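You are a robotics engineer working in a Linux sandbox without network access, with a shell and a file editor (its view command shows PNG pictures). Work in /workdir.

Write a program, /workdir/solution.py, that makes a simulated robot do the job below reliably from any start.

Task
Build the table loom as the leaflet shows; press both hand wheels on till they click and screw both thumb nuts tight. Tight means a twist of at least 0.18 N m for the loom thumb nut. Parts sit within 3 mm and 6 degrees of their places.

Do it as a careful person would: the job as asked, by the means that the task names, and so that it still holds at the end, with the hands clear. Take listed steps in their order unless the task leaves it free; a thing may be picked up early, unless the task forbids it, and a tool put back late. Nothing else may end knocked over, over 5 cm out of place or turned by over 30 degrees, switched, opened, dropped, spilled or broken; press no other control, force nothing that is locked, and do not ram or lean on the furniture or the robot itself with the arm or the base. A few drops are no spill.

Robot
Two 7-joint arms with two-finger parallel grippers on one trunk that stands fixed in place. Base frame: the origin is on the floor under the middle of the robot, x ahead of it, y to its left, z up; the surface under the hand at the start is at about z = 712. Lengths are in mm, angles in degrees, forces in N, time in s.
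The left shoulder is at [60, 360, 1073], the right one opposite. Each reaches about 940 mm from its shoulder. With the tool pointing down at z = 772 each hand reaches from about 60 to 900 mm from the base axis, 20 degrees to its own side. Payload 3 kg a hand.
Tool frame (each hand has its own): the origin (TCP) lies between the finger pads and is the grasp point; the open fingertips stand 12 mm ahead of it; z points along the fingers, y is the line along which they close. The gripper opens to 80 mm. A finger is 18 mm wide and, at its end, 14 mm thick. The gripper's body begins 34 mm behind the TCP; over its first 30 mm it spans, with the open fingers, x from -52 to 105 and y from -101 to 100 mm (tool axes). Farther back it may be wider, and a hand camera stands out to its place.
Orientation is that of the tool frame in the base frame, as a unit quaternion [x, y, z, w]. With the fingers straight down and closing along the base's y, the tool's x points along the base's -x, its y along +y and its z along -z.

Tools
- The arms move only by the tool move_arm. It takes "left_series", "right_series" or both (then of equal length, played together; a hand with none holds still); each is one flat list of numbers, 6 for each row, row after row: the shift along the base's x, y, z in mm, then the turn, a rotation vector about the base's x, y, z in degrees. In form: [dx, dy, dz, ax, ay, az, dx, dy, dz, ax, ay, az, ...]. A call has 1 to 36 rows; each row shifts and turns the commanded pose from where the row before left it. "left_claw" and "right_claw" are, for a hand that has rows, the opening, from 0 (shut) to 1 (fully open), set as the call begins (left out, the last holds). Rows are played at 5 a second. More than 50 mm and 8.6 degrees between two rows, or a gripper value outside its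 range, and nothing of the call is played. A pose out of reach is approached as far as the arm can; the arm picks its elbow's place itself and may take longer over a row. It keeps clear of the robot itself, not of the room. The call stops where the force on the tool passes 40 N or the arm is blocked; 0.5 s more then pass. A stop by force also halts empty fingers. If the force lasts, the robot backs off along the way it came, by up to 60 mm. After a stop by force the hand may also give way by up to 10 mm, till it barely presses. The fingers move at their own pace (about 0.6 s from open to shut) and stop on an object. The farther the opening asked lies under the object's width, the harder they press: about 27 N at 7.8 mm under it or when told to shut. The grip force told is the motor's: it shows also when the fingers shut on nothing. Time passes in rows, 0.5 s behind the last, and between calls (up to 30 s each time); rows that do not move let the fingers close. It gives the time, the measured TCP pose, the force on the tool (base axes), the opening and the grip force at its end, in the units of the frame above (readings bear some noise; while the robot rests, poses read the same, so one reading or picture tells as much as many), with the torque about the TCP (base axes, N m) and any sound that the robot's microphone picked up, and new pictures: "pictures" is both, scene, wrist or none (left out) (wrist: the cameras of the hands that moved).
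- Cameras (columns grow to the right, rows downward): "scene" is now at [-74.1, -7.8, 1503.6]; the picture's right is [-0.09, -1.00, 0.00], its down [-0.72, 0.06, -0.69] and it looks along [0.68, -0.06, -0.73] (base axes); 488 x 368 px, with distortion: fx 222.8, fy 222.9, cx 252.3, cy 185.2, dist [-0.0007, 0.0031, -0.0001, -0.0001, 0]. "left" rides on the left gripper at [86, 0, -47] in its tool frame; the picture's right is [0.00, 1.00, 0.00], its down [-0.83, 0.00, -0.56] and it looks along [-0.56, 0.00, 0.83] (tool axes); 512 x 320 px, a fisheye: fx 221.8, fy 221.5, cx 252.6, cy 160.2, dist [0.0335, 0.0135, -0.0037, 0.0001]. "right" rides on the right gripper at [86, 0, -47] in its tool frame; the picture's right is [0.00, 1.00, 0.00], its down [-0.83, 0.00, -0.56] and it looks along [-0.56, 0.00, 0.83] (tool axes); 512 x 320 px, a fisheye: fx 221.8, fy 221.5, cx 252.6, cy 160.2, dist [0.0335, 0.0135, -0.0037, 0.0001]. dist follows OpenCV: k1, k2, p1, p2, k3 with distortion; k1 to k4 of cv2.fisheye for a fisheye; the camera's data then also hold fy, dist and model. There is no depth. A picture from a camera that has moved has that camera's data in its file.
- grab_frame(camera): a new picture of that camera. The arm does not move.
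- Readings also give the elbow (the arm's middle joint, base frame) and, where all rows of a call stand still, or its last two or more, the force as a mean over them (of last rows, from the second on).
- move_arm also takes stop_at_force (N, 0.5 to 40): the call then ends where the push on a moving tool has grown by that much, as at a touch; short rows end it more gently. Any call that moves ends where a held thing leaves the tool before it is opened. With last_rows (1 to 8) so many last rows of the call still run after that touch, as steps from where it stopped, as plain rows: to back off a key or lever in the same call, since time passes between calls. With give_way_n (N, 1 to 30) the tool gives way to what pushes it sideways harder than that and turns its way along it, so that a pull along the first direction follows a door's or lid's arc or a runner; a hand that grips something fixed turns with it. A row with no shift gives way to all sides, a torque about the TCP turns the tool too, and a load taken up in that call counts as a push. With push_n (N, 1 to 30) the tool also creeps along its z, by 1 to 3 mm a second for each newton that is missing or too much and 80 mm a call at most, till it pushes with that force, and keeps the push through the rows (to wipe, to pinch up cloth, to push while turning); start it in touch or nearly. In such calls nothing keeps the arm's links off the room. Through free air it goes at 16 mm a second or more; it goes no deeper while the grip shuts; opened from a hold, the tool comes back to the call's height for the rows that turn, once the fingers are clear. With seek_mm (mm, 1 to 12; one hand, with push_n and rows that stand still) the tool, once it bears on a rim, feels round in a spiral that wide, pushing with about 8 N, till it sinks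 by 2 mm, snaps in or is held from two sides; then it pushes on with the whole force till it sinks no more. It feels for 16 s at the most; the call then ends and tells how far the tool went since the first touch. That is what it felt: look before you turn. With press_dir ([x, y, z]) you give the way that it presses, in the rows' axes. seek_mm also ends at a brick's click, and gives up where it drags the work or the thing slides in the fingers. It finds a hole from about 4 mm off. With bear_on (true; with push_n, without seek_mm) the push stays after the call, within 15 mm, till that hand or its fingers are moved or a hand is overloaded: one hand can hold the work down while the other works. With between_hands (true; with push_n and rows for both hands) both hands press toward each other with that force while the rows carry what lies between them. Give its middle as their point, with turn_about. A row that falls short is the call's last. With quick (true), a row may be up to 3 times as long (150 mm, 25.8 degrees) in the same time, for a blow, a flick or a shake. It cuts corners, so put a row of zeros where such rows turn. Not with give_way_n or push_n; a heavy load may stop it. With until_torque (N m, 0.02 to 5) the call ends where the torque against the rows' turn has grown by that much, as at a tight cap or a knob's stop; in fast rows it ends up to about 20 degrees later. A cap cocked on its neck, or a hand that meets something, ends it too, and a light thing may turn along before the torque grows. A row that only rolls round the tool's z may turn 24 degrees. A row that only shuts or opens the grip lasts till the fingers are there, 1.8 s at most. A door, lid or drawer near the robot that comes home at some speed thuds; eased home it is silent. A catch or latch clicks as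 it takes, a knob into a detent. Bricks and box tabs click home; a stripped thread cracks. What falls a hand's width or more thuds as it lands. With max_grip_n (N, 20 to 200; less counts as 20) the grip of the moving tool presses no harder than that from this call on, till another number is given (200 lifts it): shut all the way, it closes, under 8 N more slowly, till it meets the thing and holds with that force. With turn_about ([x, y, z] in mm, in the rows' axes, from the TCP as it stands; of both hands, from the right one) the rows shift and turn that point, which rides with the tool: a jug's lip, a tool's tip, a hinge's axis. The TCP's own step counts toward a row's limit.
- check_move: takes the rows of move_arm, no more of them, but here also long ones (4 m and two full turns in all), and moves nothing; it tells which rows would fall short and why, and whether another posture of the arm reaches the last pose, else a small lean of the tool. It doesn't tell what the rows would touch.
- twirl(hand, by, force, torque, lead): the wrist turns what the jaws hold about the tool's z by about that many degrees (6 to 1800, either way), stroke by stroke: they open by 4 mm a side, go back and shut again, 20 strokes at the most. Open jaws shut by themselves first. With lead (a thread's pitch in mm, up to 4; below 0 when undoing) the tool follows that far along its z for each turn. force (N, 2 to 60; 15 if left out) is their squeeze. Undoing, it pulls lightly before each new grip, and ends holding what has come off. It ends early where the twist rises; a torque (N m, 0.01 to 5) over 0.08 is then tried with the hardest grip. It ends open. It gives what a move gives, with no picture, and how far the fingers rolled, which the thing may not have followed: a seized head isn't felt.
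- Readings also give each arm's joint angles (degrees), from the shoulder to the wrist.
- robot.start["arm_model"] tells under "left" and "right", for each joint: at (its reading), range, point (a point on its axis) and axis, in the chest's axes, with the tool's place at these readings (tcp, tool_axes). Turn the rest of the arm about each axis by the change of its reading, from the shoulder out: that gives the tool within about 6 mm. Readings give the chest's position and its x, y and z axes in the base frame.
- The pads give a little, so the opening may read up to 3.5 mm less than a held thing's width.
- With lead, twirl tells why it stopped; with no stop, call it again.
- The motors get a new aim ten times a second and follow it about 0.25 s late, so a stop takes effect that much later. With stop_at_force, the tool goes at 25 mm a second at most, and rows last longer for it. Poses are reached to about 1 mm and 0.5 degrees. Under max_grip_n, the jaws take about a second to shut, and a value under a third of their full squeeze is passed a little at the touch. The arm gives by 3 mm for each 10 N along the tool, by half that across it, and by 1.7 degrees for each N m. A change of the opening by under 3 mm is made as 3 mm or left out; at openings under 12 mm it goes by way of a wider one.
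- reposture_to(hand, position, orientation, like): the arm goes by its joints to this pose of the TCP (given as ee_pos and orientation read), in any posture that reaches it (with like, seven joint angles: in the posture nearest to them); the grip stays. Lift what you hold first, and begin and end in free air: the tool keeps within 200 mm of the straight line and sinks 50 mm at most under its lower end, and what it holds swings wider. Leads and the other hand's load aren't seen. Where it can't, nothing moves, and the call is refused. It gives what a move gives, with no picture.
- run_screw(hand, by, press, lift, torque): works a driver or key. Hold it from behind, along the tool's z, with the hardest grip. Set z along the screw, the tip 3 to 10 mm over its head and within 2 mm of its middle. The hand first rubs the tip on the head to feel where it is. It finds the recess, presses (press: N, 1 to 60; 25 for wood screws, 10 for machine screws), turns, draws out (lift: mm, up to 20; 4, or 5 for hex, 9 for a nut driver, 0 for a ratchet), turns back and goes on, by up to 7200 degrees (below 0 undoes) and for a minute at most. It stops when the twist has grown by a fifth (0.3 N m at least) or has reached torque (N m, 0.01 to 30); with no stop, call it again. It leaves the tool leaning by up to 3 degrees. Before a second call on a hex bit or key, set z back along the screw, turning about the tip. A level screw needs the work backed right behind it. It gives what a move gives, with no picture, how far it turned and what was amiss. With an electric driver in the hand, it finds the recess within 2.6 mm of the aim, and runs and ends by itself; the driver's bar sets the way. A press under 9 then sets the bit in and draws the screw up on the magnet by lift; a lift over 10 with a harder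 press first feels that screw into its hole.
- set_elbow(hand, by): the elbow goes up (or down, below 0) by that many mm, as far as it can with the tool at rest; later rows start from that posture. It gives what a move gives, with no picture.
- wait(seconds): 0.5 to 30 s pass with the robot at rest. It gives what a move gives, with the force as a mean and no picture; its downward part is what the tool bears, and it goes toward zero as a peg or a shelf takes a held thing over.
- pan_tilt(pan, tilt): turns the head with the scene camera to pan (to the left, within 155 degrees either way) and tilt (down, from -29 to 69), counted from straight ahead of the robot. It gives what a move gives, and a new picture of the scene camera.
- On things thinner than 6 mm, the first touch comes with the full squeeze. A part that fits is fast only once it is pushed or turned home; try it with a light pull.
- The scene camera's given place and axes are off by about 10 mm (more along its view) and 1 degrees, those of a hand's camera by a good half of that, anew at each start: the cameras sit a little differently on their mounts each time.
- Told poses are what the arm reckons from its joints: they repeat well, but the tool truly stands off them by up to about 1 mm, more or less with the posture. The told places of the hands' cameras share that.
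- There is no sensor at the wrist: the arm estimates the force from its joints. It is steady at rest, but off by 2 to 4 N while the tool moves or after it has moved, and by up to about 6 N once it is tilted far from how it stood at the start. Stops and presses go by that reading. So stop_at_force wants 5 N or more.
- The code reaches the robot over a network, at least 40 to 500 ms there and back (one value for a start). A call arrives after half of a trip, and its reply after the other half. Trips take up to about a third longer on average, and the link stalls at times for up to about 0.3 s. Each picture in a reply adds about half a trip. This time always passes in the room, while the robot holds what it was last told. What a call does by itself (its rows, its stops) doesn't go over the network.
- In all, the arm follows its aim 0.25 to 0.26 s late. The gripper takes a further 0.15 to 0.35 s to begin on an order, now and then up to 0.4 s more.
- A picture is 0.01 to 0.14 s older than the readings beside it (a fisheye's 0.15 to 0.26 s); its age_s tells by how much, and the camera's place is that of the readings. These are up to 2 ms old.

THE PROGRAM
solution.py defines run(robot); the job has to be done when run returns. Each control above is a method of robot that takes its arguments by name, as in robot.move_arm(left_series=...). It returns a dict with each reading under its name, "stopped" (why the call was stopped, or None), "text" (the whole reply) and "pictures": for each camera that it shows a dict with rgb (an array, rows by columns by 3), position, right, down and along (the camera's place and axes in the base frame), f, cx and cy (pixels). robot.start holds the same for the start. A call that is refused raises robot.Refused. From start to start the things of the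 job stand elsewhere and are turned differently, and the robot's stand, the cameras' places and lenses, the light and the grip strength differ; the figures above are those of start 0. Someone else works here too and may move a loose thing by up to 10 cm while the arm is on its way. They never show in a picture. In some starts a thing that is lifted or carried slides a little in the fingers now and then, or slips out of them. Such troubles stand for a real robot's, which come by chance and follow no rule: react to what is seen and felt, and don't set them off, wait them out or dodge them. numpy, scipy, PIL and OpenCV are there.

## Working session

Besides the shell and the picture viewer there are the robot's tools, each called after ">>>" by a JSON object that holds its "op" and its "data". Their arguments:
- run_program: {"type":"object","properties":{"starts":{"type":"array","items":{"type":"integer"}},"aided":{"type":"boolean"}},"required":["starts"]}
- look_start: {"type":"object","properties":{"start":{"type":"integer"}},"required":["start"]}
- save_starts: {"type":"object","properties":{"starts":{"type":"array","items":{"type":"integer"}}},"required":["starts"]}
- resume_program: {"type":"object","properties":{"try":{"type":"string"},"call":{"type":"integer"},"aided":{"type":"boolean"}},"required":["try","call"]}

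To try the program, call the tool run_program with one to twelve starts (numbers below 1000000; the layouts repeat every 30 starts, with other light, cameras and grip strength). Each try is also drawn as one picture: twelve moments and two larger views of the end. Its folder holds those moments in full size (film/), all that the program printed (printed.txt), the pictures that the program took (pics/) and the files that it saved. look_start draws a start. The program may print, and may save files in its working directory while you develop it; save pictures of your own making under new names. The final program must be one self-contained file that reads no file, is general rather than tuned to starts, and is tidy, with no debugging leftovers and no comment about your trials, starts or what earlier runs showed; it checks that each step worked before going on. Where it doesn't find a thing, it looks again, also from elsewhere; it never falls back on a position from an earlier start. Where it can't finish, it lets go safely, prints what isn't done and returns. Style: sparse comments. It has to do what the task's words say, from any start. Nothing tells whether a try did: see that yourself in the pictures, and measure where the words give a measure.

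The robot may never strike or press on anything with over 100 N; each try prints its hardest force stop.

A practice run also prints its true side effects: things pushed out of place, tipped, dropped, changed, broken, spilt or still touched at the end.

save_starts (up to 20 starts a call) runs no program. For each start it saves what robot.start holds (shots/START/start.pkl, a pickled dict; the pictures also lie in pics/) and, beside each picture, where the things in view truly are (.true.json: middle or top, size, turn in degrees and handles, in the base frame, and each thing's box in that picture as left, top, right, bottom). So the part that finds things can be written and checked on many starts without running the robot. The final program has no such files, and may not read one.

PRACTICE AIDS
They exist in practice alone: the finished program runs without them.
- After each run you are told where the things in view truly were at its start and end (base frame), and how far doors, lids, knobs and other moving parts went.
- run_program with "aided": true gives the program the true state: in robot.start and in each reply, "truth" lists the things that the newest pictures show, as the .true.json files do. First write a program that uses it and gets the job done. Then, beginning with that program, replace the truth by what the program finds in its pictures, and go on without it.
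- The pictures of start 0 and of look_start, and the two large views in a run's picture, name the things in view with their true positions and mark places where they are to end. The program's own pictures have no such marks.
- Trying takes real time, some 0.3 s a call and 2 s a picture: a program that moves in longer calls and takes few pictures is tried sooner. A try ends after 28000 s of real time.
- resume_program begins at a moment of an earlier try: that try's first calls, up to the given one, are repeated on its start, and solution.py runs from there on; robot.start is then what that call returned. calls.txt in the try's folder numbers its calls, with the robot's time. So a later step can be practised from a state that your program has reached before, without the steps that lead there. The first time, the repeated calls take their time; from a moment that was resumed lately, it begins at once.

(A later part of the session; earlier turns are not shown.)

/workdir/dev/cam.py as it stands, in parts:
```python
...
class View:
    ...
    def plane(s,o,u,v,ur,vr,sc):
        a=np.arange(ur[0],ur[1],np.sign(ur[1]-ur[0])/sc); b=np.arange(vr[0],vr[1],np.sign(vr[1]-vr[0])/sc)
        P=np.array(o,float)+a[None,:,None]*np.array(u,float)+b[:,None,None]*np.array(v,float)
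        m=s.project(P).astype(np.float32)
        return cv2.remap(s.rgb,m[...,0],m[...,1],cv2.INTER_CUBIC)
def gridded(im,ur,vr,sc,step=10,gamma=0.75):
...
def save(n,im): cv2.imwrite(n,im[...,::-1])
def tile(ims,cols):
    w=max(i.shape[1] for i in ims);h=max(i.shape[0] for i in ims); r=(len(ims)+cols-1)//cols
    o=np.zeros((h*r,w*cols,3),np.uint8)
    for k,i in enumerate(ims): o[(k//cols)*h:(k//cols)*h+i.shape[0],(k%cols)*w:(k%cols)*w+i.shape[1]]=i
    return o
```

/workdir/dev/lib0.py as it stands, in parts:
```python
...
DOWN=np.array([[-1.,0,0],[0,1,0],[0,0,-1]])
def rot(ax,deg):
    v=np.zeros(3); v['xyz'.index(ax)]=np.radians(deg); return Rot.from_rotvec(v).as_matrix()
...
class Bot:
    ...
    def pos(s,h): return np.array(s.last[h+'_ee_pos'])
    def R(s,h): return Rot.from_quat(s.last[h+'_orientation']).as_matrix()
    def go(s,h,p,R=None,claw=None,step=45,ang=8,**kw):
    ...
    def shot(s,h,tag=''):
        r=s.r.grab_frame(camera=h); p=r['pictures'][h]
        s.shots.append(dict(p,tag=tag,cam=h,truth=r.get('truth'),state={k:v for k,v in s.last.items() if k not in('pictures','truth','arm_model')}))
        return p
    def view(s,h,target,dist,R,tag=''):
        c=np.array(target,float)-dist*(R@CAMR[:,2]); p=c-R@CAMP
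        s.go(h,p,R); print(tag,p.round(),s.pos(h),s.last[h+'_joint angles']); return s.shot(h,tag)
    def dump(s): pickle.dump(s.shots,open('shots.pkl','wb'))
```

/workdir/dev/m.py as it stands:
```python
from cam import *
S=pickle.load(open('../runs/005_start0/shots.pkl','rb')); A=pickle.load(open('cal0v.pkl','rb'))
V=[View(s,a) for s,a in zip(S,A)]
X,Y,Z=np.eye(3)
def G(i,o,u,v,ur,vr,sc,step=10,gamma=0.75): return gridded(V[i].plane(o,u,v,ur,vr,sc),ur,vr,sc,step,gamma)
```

View /workdir/tmp/a.png

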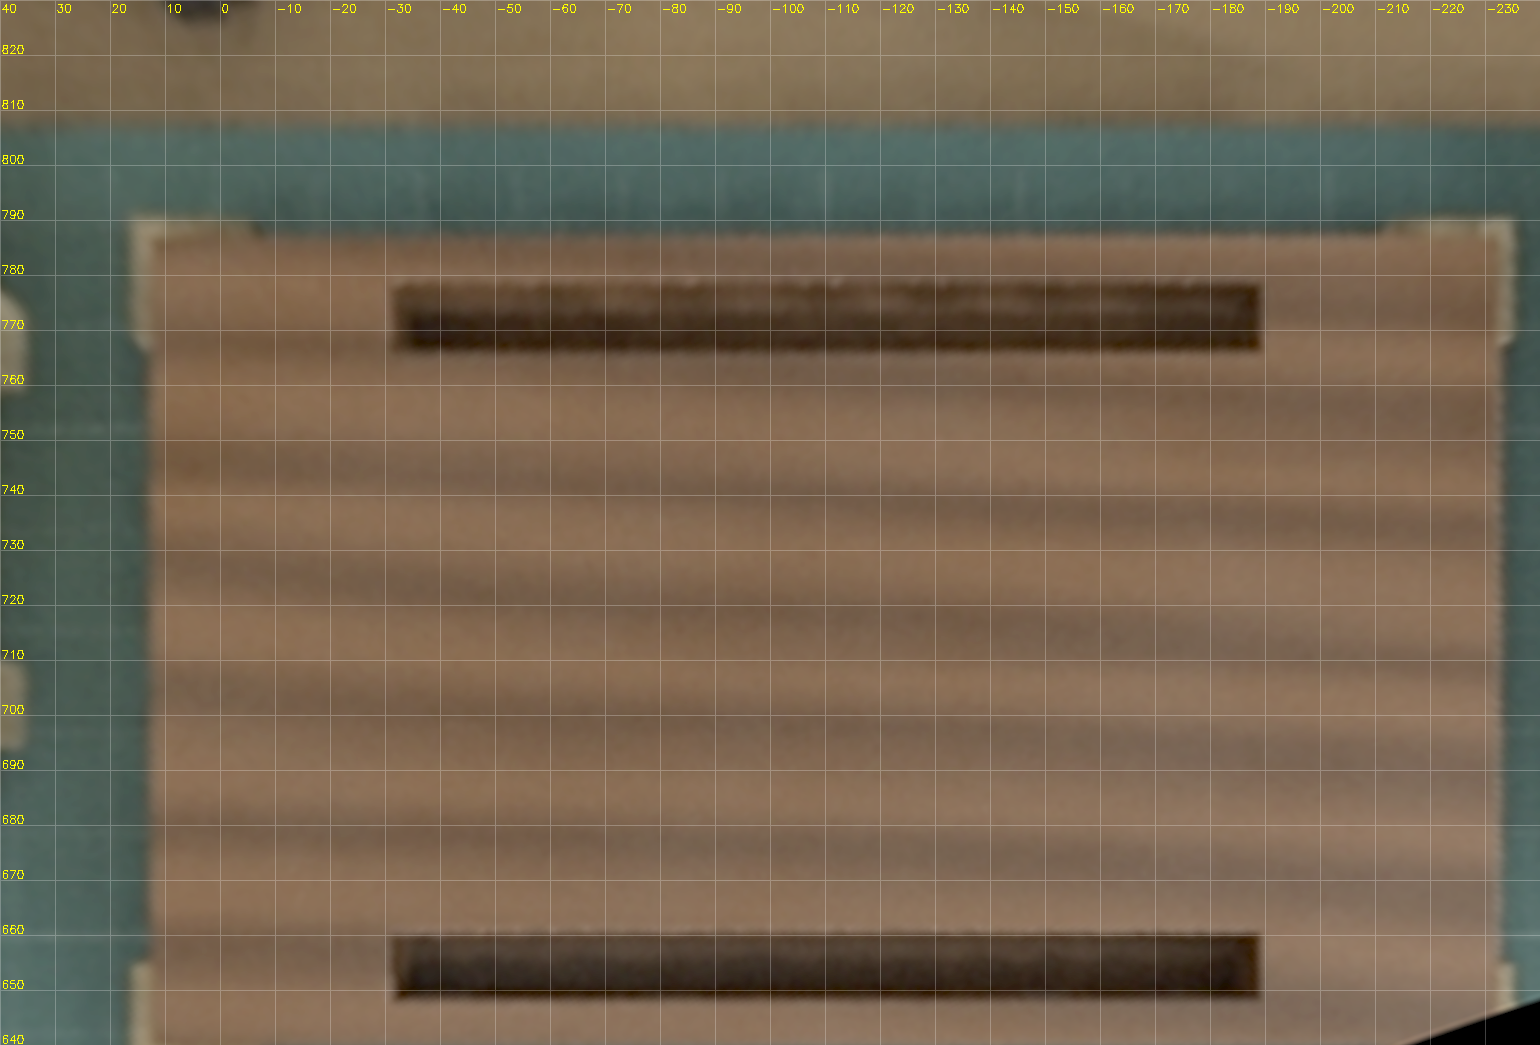

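View /workdir/tmp/b.png

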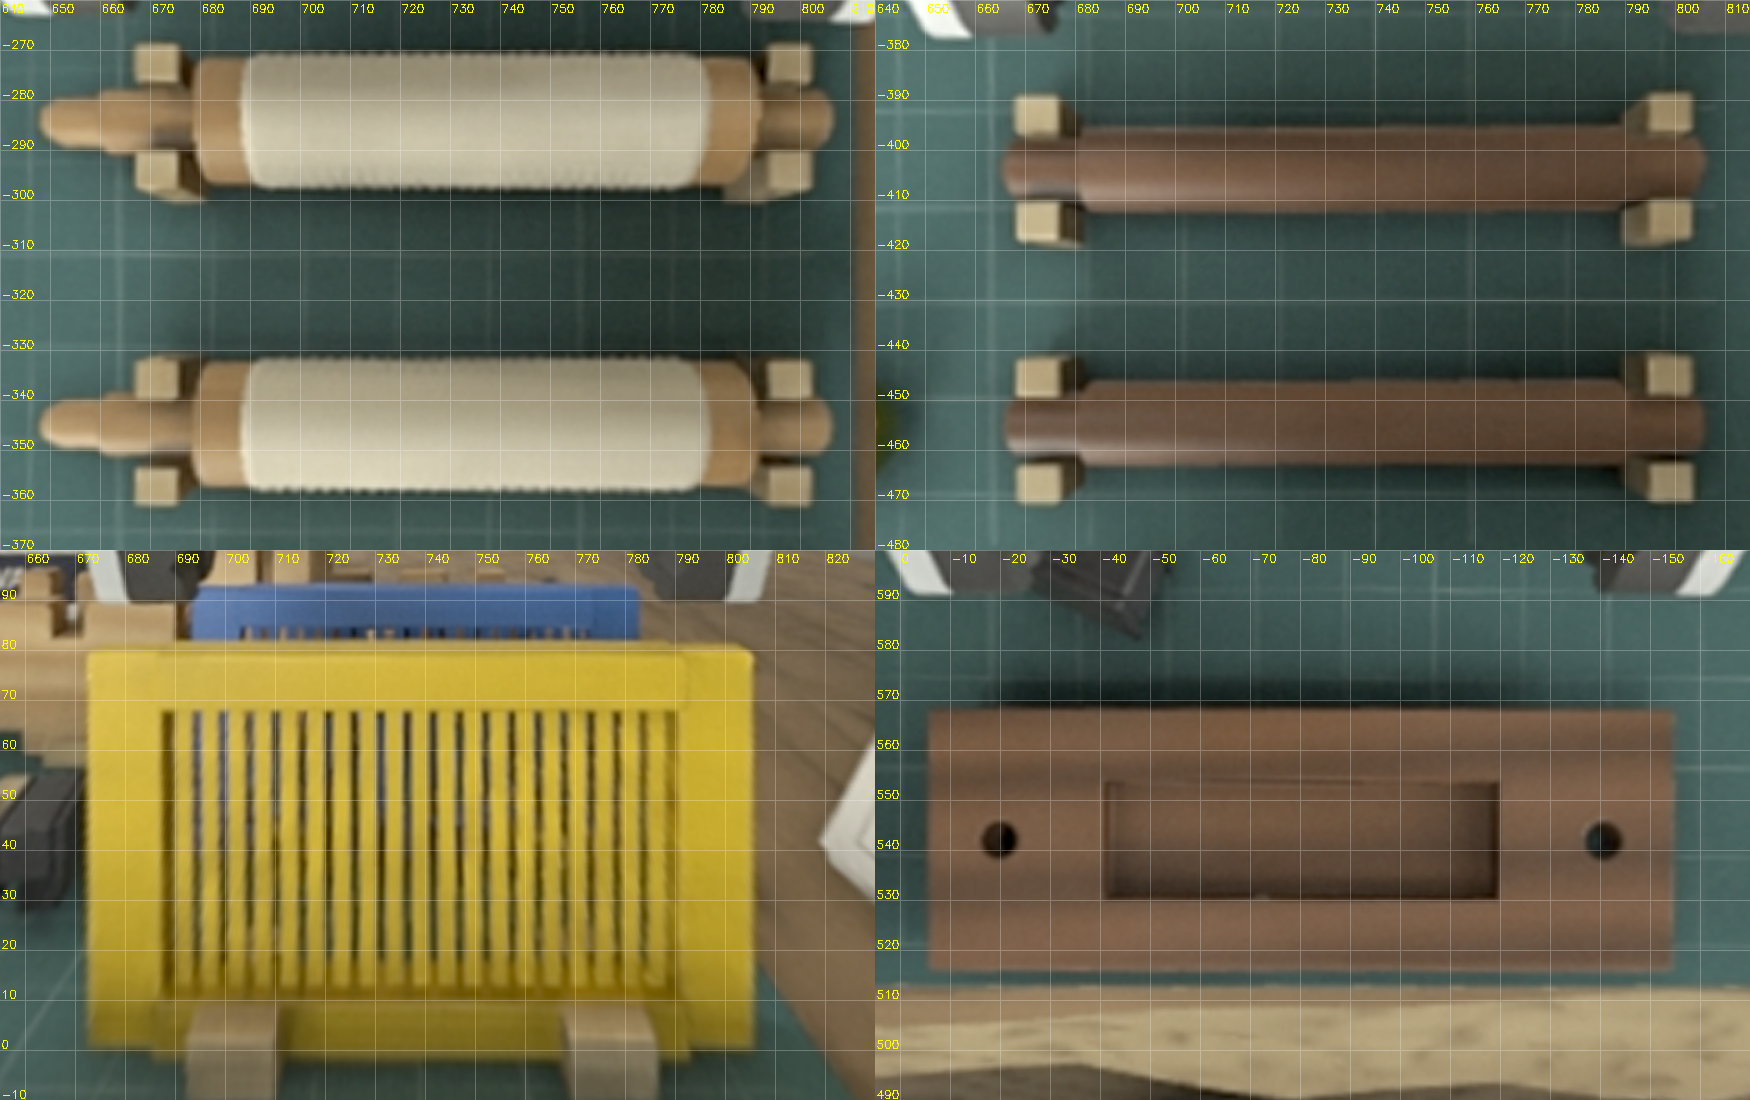

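```bash
cd /workdir/dev; python3 -c "
from m import *
def D(a): a=np.radians(a); return np.array([np.cos(a),np.sin(a),0])
k1=np.array([533,31,718]);k2=np.array([599,-38,718])
r=(-25,25);sc=10
ims=[G(23,k1-9*D(79),D(-11),Z,r,(40,-10),sc,gamma=0.5),G(24,k2-13*D(64),D(-26),Z,r,(40,-10),sc,gamma=0.5),G(25,k2-9*D(-26),D(-116),Z,r,(40,-10),sc,gamma=0.5),G(16,k1+26*Z,D(-11),D(79),r,r,sc,gamma=0.5),
G(37,[580,-284,738],X,Z,r,(25,-25),sc),G(38,[589,-284,738],Y,Z,r,(25,-25),sc,gamma=0.5),G(35,[571,-284,738],-Y,Z,r,(25,-25),sc),G(36,[580,-284,745],Y,X,r,(25,-25),sc),
G(43,[630,-456,728],X,Y,r,r,sc),G(44,[617,-456,718],-Y,Z,r,(40,-10),sc),G(26,[852,13,725],D(-50),Z*0.8+0.6*D(40),r,(25,-25),sc,gamma=0.5),G(15,k1-13*D(-11),D(-101),Z,r,(40,-10),sc,gamma=0.5)]
save('../tmp/a.png',tile(ims,4))
"
```

```text
(no output)
```

View /workdir/tmp/a.png

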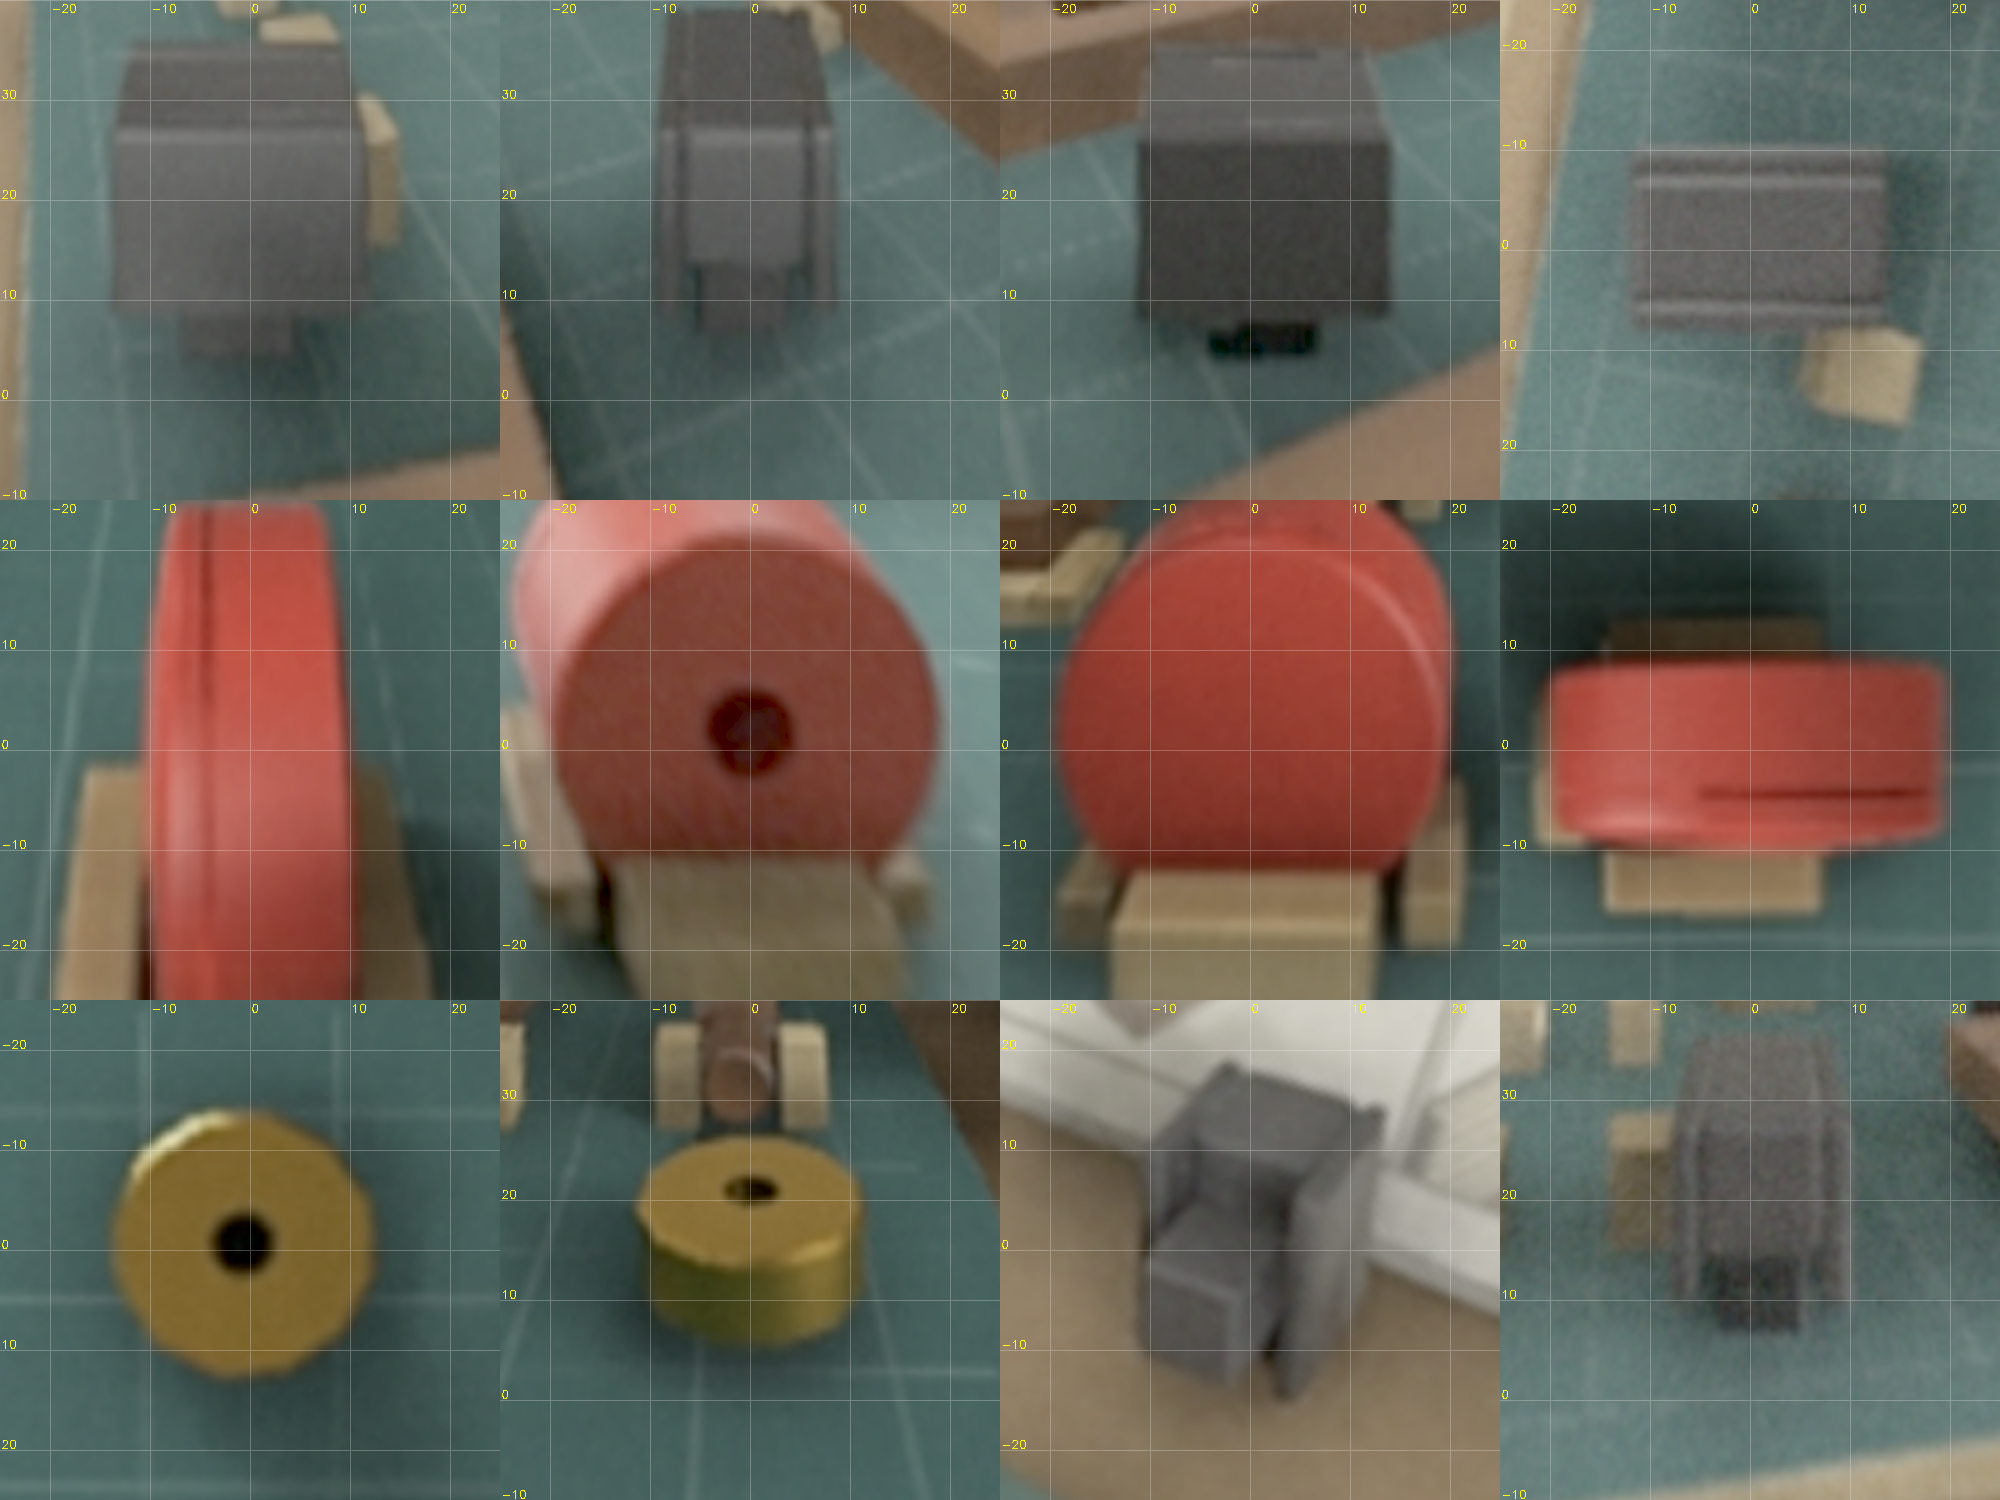

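```bash
cd /workdir; cat > dev/e3.py <<'E'
def O(yaw,tilt): return rot('z',yaw)@rot('y',-tilt)@DOWN
def run(robot):
    b=Bot(robot)
    P=np.array([560,-90,1000.])
    b.go('right',P,DOWN)
    def both(tag): 
        b.shot('left',tag)
    b.view('left',P+[0,0,50],290,O(-90,55.7),'yaw0')
    b.go('right',P,O(-90,0)); both('yaw-90')
    b.go('right',P,O(90,0)) if 0 else None
    b.go('right',P,O(-90,0),claw=0); b.last=robot.wait(seconds=1); both('yaw-90shut')
    b.view('left',P+[0,0,10],160,O(-90,55.7),'close')
    b.go('right',P,O(-90,0),claw=0.4); b.last=robot.wait(seconds=1); both('close.4')
    b.view('left',P+[0,0,20],250,O(-90,55.7),'back')
    b.go('right',P,O(0,0),claw=0); both('yaw0shut')
    b.view('left',P+[0,0,150],330,O(-90,55.7),'arm')
    b.go('right',P,rot('x',60)@DOWN,claw=0.5)
    b.view('left',P,240,O(-90,75),'under')
    b.go('left',[450,350,1000],DOWN)
    b.go('right',P,DOWN)
    for w in (1,0.75,0.5,0.25,0):
        b.last=robot.move_arm(right_series=[0]*6,right_claw=w); print(w,b.last['right_width'],b.last['time'],b.last['right_gripper_force']); b.shot('right','w')
    print('settle')
    for d in ([0,0,0],[0,0,0],[0.3,0,0],[0.3,0,0],[0.3,0,0],[0.3,0,0],[0,0,0],[-0.3,0,0],[-0.3,0,0],[-0.3,0,0],[-0.3,0,0],[0,1,0],[0,1,0],[0,-1,0],[0,-1,0],[0,0,-20],[0,0,0],[0,0,20],[0,0,0],[30,0,0],[0,0,0],[-30,0,0],[0,0,0]):
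        b.last=robot.move_arm(right_series=d+[0,0,0]); print(d,b.pos('right'),b.last['right_orientation'],b.last['right_wrist_force'],b.last['time'])
    print(robot.check_move(right_series=[400,200,-100,0,0,0]))
    print(robot.check_move(right_series=[40,20,-100,0,0,0]))
    print({k:v for k,v in b.last.items() if k not in('text','truth')})
    print([a for a in dir(robot) if a[0]!='_'])
    b.dump()
E
cat dev/lib0.py dev/e3.py > solution.py
```

```text
(no output)
```

>>> {"op": "run_program", "data": {"starts": [0], "aided": true}}

```text
start 0: the program ran to its end; ended at 61 s after 59 calls; force stops 0; side effects: none; picture: runs/006_start0/film.png
truly, at the start (base frame, mm): loom side middle [665.0, 235.0, 784.0], turned 0.0 degrees; loom side middle [665.0, 175.0, 784.0], turned 0.0 degrees; loom beam middle [727.0, -285.0, 731.0], turned -90.0 degrees; loom rod middle [735.0, -405.0, 726.0], turned -90.0 degrees; blue heddle middle [740.0, 115.0, 757.0], turned -90.0 degrees; loom beam middle [727.0, -345.0, 731.0], turned -90.0 degrees; loom rod middle [735.0, -455.0, 726.0], turned -90.0 degrees; yellow heddle middle [740.0, 60.0, 757.0], turned -90.0 degrees; bearing key middle [640.0, 97.0, 731.0], turned 103.0 degrees; bearing key middle [533.0, 31.0, 731.0], turned -11.0 degrees; bearing key middle [599.0, -38.0, 731.0], turned 64.0 degrees; bearing key middle [852.0, 13.0, 725.0], turned 146.0 degrees; loom top bar middle [543.0, -80.0, 731.0], turned 0.0 degrees; loom shuttle middle [499.0, -250.0, 724.0], turned -40.0 degrees; loom hand wheel middle [580.0, -284.0, 738.0], turned -90.0 degrees; loom thumb nut middle [630.0, -456.0, 724.0], turned 71.0 degrees
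truly, at the end (base frame, mm): loom side middle [665.0, 235.0, 784.0], turned 0.0 degrees; loom side middle [665.0, 175.0, 784.0], turned 0.0 degrees; loom beam middle [727.0, -285.0, 731.0], turned -90.0 degrees; loom rod middle [735.0, -405.0, 726.0], turned -90.0 degrees; blue heddle middle [740.0, 115.0, 757.0], turned -90.0 degrees; loom beam middle [727.0, -345.0, 731.0], turned -90.0 degrees; loom rod middle [735.0, -455.0, 726.0], turned -90.0 degrees; yellow heddle middle [740.0, 60.0, 757.0], turned -90.0 degrees; bearing key middle [640.0, 97.0, 731.0], turned 103.0 degrees; bearing key middle [533.0, 31.0, 731.0], turned -11.0 degrees; bearing key middle [599.0, -38.0, 731.0], turned 64.0 degrees; bearing key middle [852.0, 13.0, 725.0], turned 146.0 degrees; loom top bar middle [543.0, -80.0, 731.0], turned 0.0 degrees; loom shuttle middle [499.0, -250.0, 724.0], turned -40.0 degrees; loom hand wheel middle [580.0, -284.0, 738.0], turned -90.0 degrees; loom thumb nut middle [630.0, -456.0, 724.0], turned 71.0 degrees
 153.0], 'yaw': -90.0, 'tilt': 90, 'foot_top_z': [717.0, 744.0]}, {'name': 'loom rod', 'centre': [735.0, -455.0, 726.0], 'size': [16.0, 16.0, 134.0], 'yaw': -90.0, 'tilt': 90, 'foot_top_z': [717.0, 735.0]}, {'name': 'yellow heddle', 'centre': [740.0, 60.0, 757.0], 'size': [10.0, 133.0, 79.0], 'yaw': -90.0, 'tilt': 0, 'foot_top_z': [718.0, 797.0]}, {'name': 'bearing key', 'centre': [640.0, 97.0, 731.0], 'size': [26.0, 18.0, 26.0], 'yaw': 103.0, 'tilt': 0, 'foot_top_z': [718.0, 744.0]}, {'name': 'bearing key', 'centre': [533.0, 31.0, 731.0], 'size': [26.0, 18.0, 26.0], 'yaw': -11.0, 'tilt': 0, 'foot_top_z': [718.0, 744.0]}, {'name': 'bearing key', 'centre': [599.0, -38.0, 731.0], 'size': [26.0, 18.0, 26.0], 'yaw': 64.0, 'tilt': 0, 'foot_top_z':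 [718.0, 744.0]}, {'name': 'bearing key', 'centre': [852.0, 13.0, 725.0], 'size': [26.0, 18.0, 26.0], 'yaw': 146.0, 'tilt': 90, 'foot_top_z': [712.0, 738.0]}, {'name': 'loom top bar', 'centre': [543.0, -80.0, 731.0], 'size': [52.0, 148.0, 10.0], 'yaw': 0.0, 'tilt': 0, 'foot_top_z': [726.0, 736.0]}, {'name': 'loom shuttle', 'centre': [499.0, -250.0, 724.0], 'size': [22.0, 76.0, 17.0], 'yaw': -40.0, 'tilt': 13, 'foot_top_z': [708.0, 740.0]}, {'name': 'loom hand wheel', 'centre': [580.0, -284.0, 738.0], 'size': [40.0, 40.0, 18.0], 'yaw': -90.0, 'tilt': 90, 'foot_top_z': [717.0, 759.0]}, {'name': 'loom thumb nut', 'centre': [630.0, -456.0, 724.0], 'size': [26.0, 26.0, 13.0], 'yaw': 71.0, 'tilt': 0, 'foot_top_z': [718.0, 731.0]}], 'pictures': {}}
{'stopped': None, 'time': 60.2, 'left_ee_pos': [450.1, 350.3, 999.8], 'left_orientation': [-0.002, 1.0, -0.002, 0.0], 'left_wrist_force': [-0.7, -3.8, -1.1], 'left_mean force': [-0.69, -3.86, -1.14], 'left_ft_torque': [0.29, 0.03, -0.03], 'left_width': 79.9, 'left_gripper_force': 0.0, 'left_joint angles': [-5.7, -22.1, 7.2, 153.0, 3.9, 49.0, -1.4], 'left_elbow': [18.1, 344.9, 1397.0], 'right_ee_pos': [560.8, -90.6, 1000.5], 'right_orientation': [-0.001, 1.0, 0.001, 0.002], 'right_wrist_force': [-0.3, -0.9, 0.3], 'right_mean force': [-0.27, -0.9, 0.28], 'right_ft_torque': [0.31, -0.05, 0.16], 'right_width': 0.0, 'right_gripper_force': 20.9, 'right_joint angles': [21.1, 7.9, 7.3, 119.6, -1.3, 52.4, 29.1], 'right_elbow': [171.9, -305.0, 1375.1], "right joints allow a turn about the tool's z of": [90.0, -240.0], 'chest position': [-0.1, -0.0, 1073.2], 'chest axes': [[1.0, 0.0, 0.0], [0.0, 1.0, 0.0], [0.0, 0.0, 1.0]], 'head pan, tilt': [-5.0, 46.7], 'pictures': {}}
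['Refused', 'start']
```

```bash
cd /workdir; cut -c1-420 runs/006_start0/printed.txt | head -40; cd dev; python3 -c "
from cam import *
S=pickle.load(open('../runs/006_start0/shots.pkl','rb')); C=pickle.load(open('cal0.pkl','rb'))
V=[View(s,C[s['cam']]) for s in S]
def G(i,u,v,ur,vr,sc,step=10,o=(0,0,0)):
    st=S[i]['state']; R=Rot.from_quat(st['right_orientation']).as_matrix(); p=np.array(st['right_ee_pos'])+R@o
    return gridded(V[i].plane(p,R[:,u],R[:,v],ur,vr,sc),ur,vr,sc,step)
save('../tmp/a.png',tile([G(0,0,2,(-120,160),(-260,30),3.2,20),G(1,1,2,(-140,140),(-260,30),3.2,20)],2))
save('../tmp/b.png',tile([G(3,1,2,(-50,50),(-60,20),8),G(4,1,2,(-50,50),(-60,20),8),G(6,0,2,(-50,50),(-60,20),8),cv2.resize(S[8]['rgb'],None,fx=1.55,fy=1.55)],2))
"
```

```text
yaw0 [ 560.  113. 1095.] [ 560.7  112.3 1096. ] [28.8, -2.6, -15.5, 127.1, 65.2, 61.1, -114.1]
close [ 560.  -17. 1055.] [ 559.6  -15.2 1054.4] [35.2, 7.7, -7.3, 120.9, 76.0, 49.8, -114.7]
back [ 560.   73. 1065.] [ 559.4   70.8 1063.6] [29.7, 1.7, -11.3, 126.6, 70.3, 56.7, -116.4]
arm [ 560.  153. 1195.] [ 560.   152.4 1195. ] [23.8, -9.6, -15.8, 121.3, 56.7, 70.5, -103.6]
under [560.  69. 992.] [560.   70.  992.5] [29.1, 14.0, -16.2, 128.4, 93.7, 73.4, -140.6]
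1 79.9 34.2 0.1
0.75 60.1 35.7 0.0
0.5 40.0 37.2 0.1
0.25 20.0 38.7 0.1
0 0.0 40.4 21.2
settle
[0, 0, 0] [ 560.6  -90.5 1000.6] [-0.001, 1.0, 0.001, 0.002] [0.7, -0.1, 0.5] 41.5
[0, 0, 0] [ 560.6  -90.5 1000.6] [-0.001, 1.0, 0.001, 0.002] [0.7, -0.1, 0.5] 42.3
[0.3, 0, 0] [ 560.6  -90.5 1000.6] [-0.001, 1.0, 0.001, 0.002] [0.6, -0.1, 0.4] 43.2
[0.3, 0, 0] [ 560.6  -90.5 1000.6] [-0.001, 1.0, 0.001, 0.002] [0.7, -0.1, 0.4] 44.0
[0.3, 0, 0] [ 561.9  -90.5 1000.4] [-0.001, 1.0, 0.001, 0.002] [-0.2, -0.5, 0.2] 44.9
[0.3, 0, 0] [ 561.8  -90.5 1000.5] [-0.001, 1.0, 0.001, 0.002] [-0.2, -0.6, 0.2] 45.7
[0, 0, 0] [ 561.8  -90.5 1000.5] [-0.001, 1.0, 0.001, 0.002] [-0.3, -0.5, 0.3] 46.6
[-0.3, 0, 0] [ 561.8  -90.5 1000.5] [-0.001, 1.0, 0.001, 0.002] [-0.3, -0.5, 0.3] 47.4
[-0.3, 0, 0] [ 561.8  -90.5 1000.5] [-0.001, 1.0, 0.001, 0.002] [-0.2, -0.5, 0.2] 48.3
[-0.3, 0, 0] [ 560.4  -90.2 1000.5] [-0.001, 1.0, 0.001, 0.002] [-0.2, -0.6, 0.0] 49.1
[-0.3, 0, 0] [ 560.5  -90.3 1000.5] [-0.001, 1.0, 0.001, 0.002] [-0.3, -0.6, -0.1] 50.0
[0, 1, 0] [ 560.7  -89.5 1000.4] [-0.001, 1.0, 0.001, 0.002] [-0.3, -0.5, -0.5] 50.8
[0, 1, 0] [ 560.6  -88.4 1000.6] [-0.001, 1.0, 0.001, 0.002] [-0.1, -1.0, -0.8] 51.7
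[0, -1, 0] [ 560.6  -89.2 1000.4] [-0.001, 1.0, 0.001, 0.002] [0.4, -1.4, -0.8] 52.5
[0, -1, 0] [ 560.5  -90.3 1000.5] [-0.001, 1.0, 0.001, 0.002] [-0.2, -1.2, -0.2] 53.4
[0, 0, -20] [560.3 -90.1 981.3] [-0.001, 1.0, 0.002, 0.002] [-0.4, -1.4, 1.7] 54.2
[0, 0, 0] [560.4 -90.3 981.1] [-0.001, 1.0, 0.001, 0.002] [-0.5, -1.1, 0.5] 55.1
[0, 0, 20] [ 560.   -90.8 1001. ] [-0.001, 1.0, 0.001, 0.002] [0.0, -1.0, 0.4] 55.9
[0, 0, 0] [ 560.1  -90.7 1000.9] [-0.001, 1.0, 0.001, 0.002] [-0.1, -1.0, 0.6] 56.8
[30, 0, 0] [ 590.   -90.8 1000.5] [-0.001, 1.0, 0.001, 0.001] [-1.5, -1.0, 0.0] 57.6
[0, 0, 0] [ 589.8  -91.  1000.3] [-0.001, 1.0, 0.001, 0.002] [-1.7, -0.9, -0.8] 58.5
[-30, 0, 0] [ 560.6  -90.7 1000.1] [0.0, 1.0, 0.001, 0.003] [0.6, -1.1, 0.2] 59.3
[0, 0, 0] [ 560.8  -90.6 1000.5] [-0.001, 1.0, 0.001, 0.002] [-0.3, -0.9, 0.3] 60.2
{'stopped': None, 'text': 'right hand would fall short: row 1 (row 1: the arm is stretched; short by 218.0 mm and 0.0 degrees; no clear posture reaches the last pose from here)', 'right hand would fall short': 'row 1 (row 1: the arm is stretched; short by 218.0 mm and 0.0 degrees; no clear posture reaches the last pose from here)', 'truth': [{'name': 'loom side', 'centre': [665.0, 235.0, 784.0], 'size': [244.0, 12.0,
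{'stopped': None, 'text': 'every row is in reach', 'every row is in reach': '', 'truth': [{'name': 'loom side', 'centre': [665.0, 235.0, 784.0], 'size': [244.0, 12.0, 133.0], 'yaw': 0.0, 'tilt': 0, 'foot_top_z': [718.0, 851.0]}, {'name': 'loom side', 'centre': [665.0, 175.0, 784.0], 'size': [244.0, 12.0, 133.0], 'yaw': 0.0, 'tilt': 0, 'foot_top_z': [718.0, 851.0]}, {'name': 'loom beam', 'centre': [727.0, -285.0, 731.
{'stopped': None, 'time': 60.2, 'left_ee_pos': [450.1, 350.3, 999.8], 'left_orientation': [-0.002, 1.0, -0.002, 0.0], 'left_wrist_force': [-0.7, -3.8, -1.1], 'left_mean force': [-0.69, -3.86, -1.14], 'left_ft_torque': [0.29, 0.03, -0.03], 'left_width': 79.9, 'left_gripper_force': 0.0, 'left_joint angles': [-5.7, -22.1, 7.2, 153.0, 3.9, 49.0, -1.4], 'left_elbow': [18.1, 344.9, 1397.0], 'right_ee_pos': [560.8, -90.6, 1
['Refused', 'start']
```

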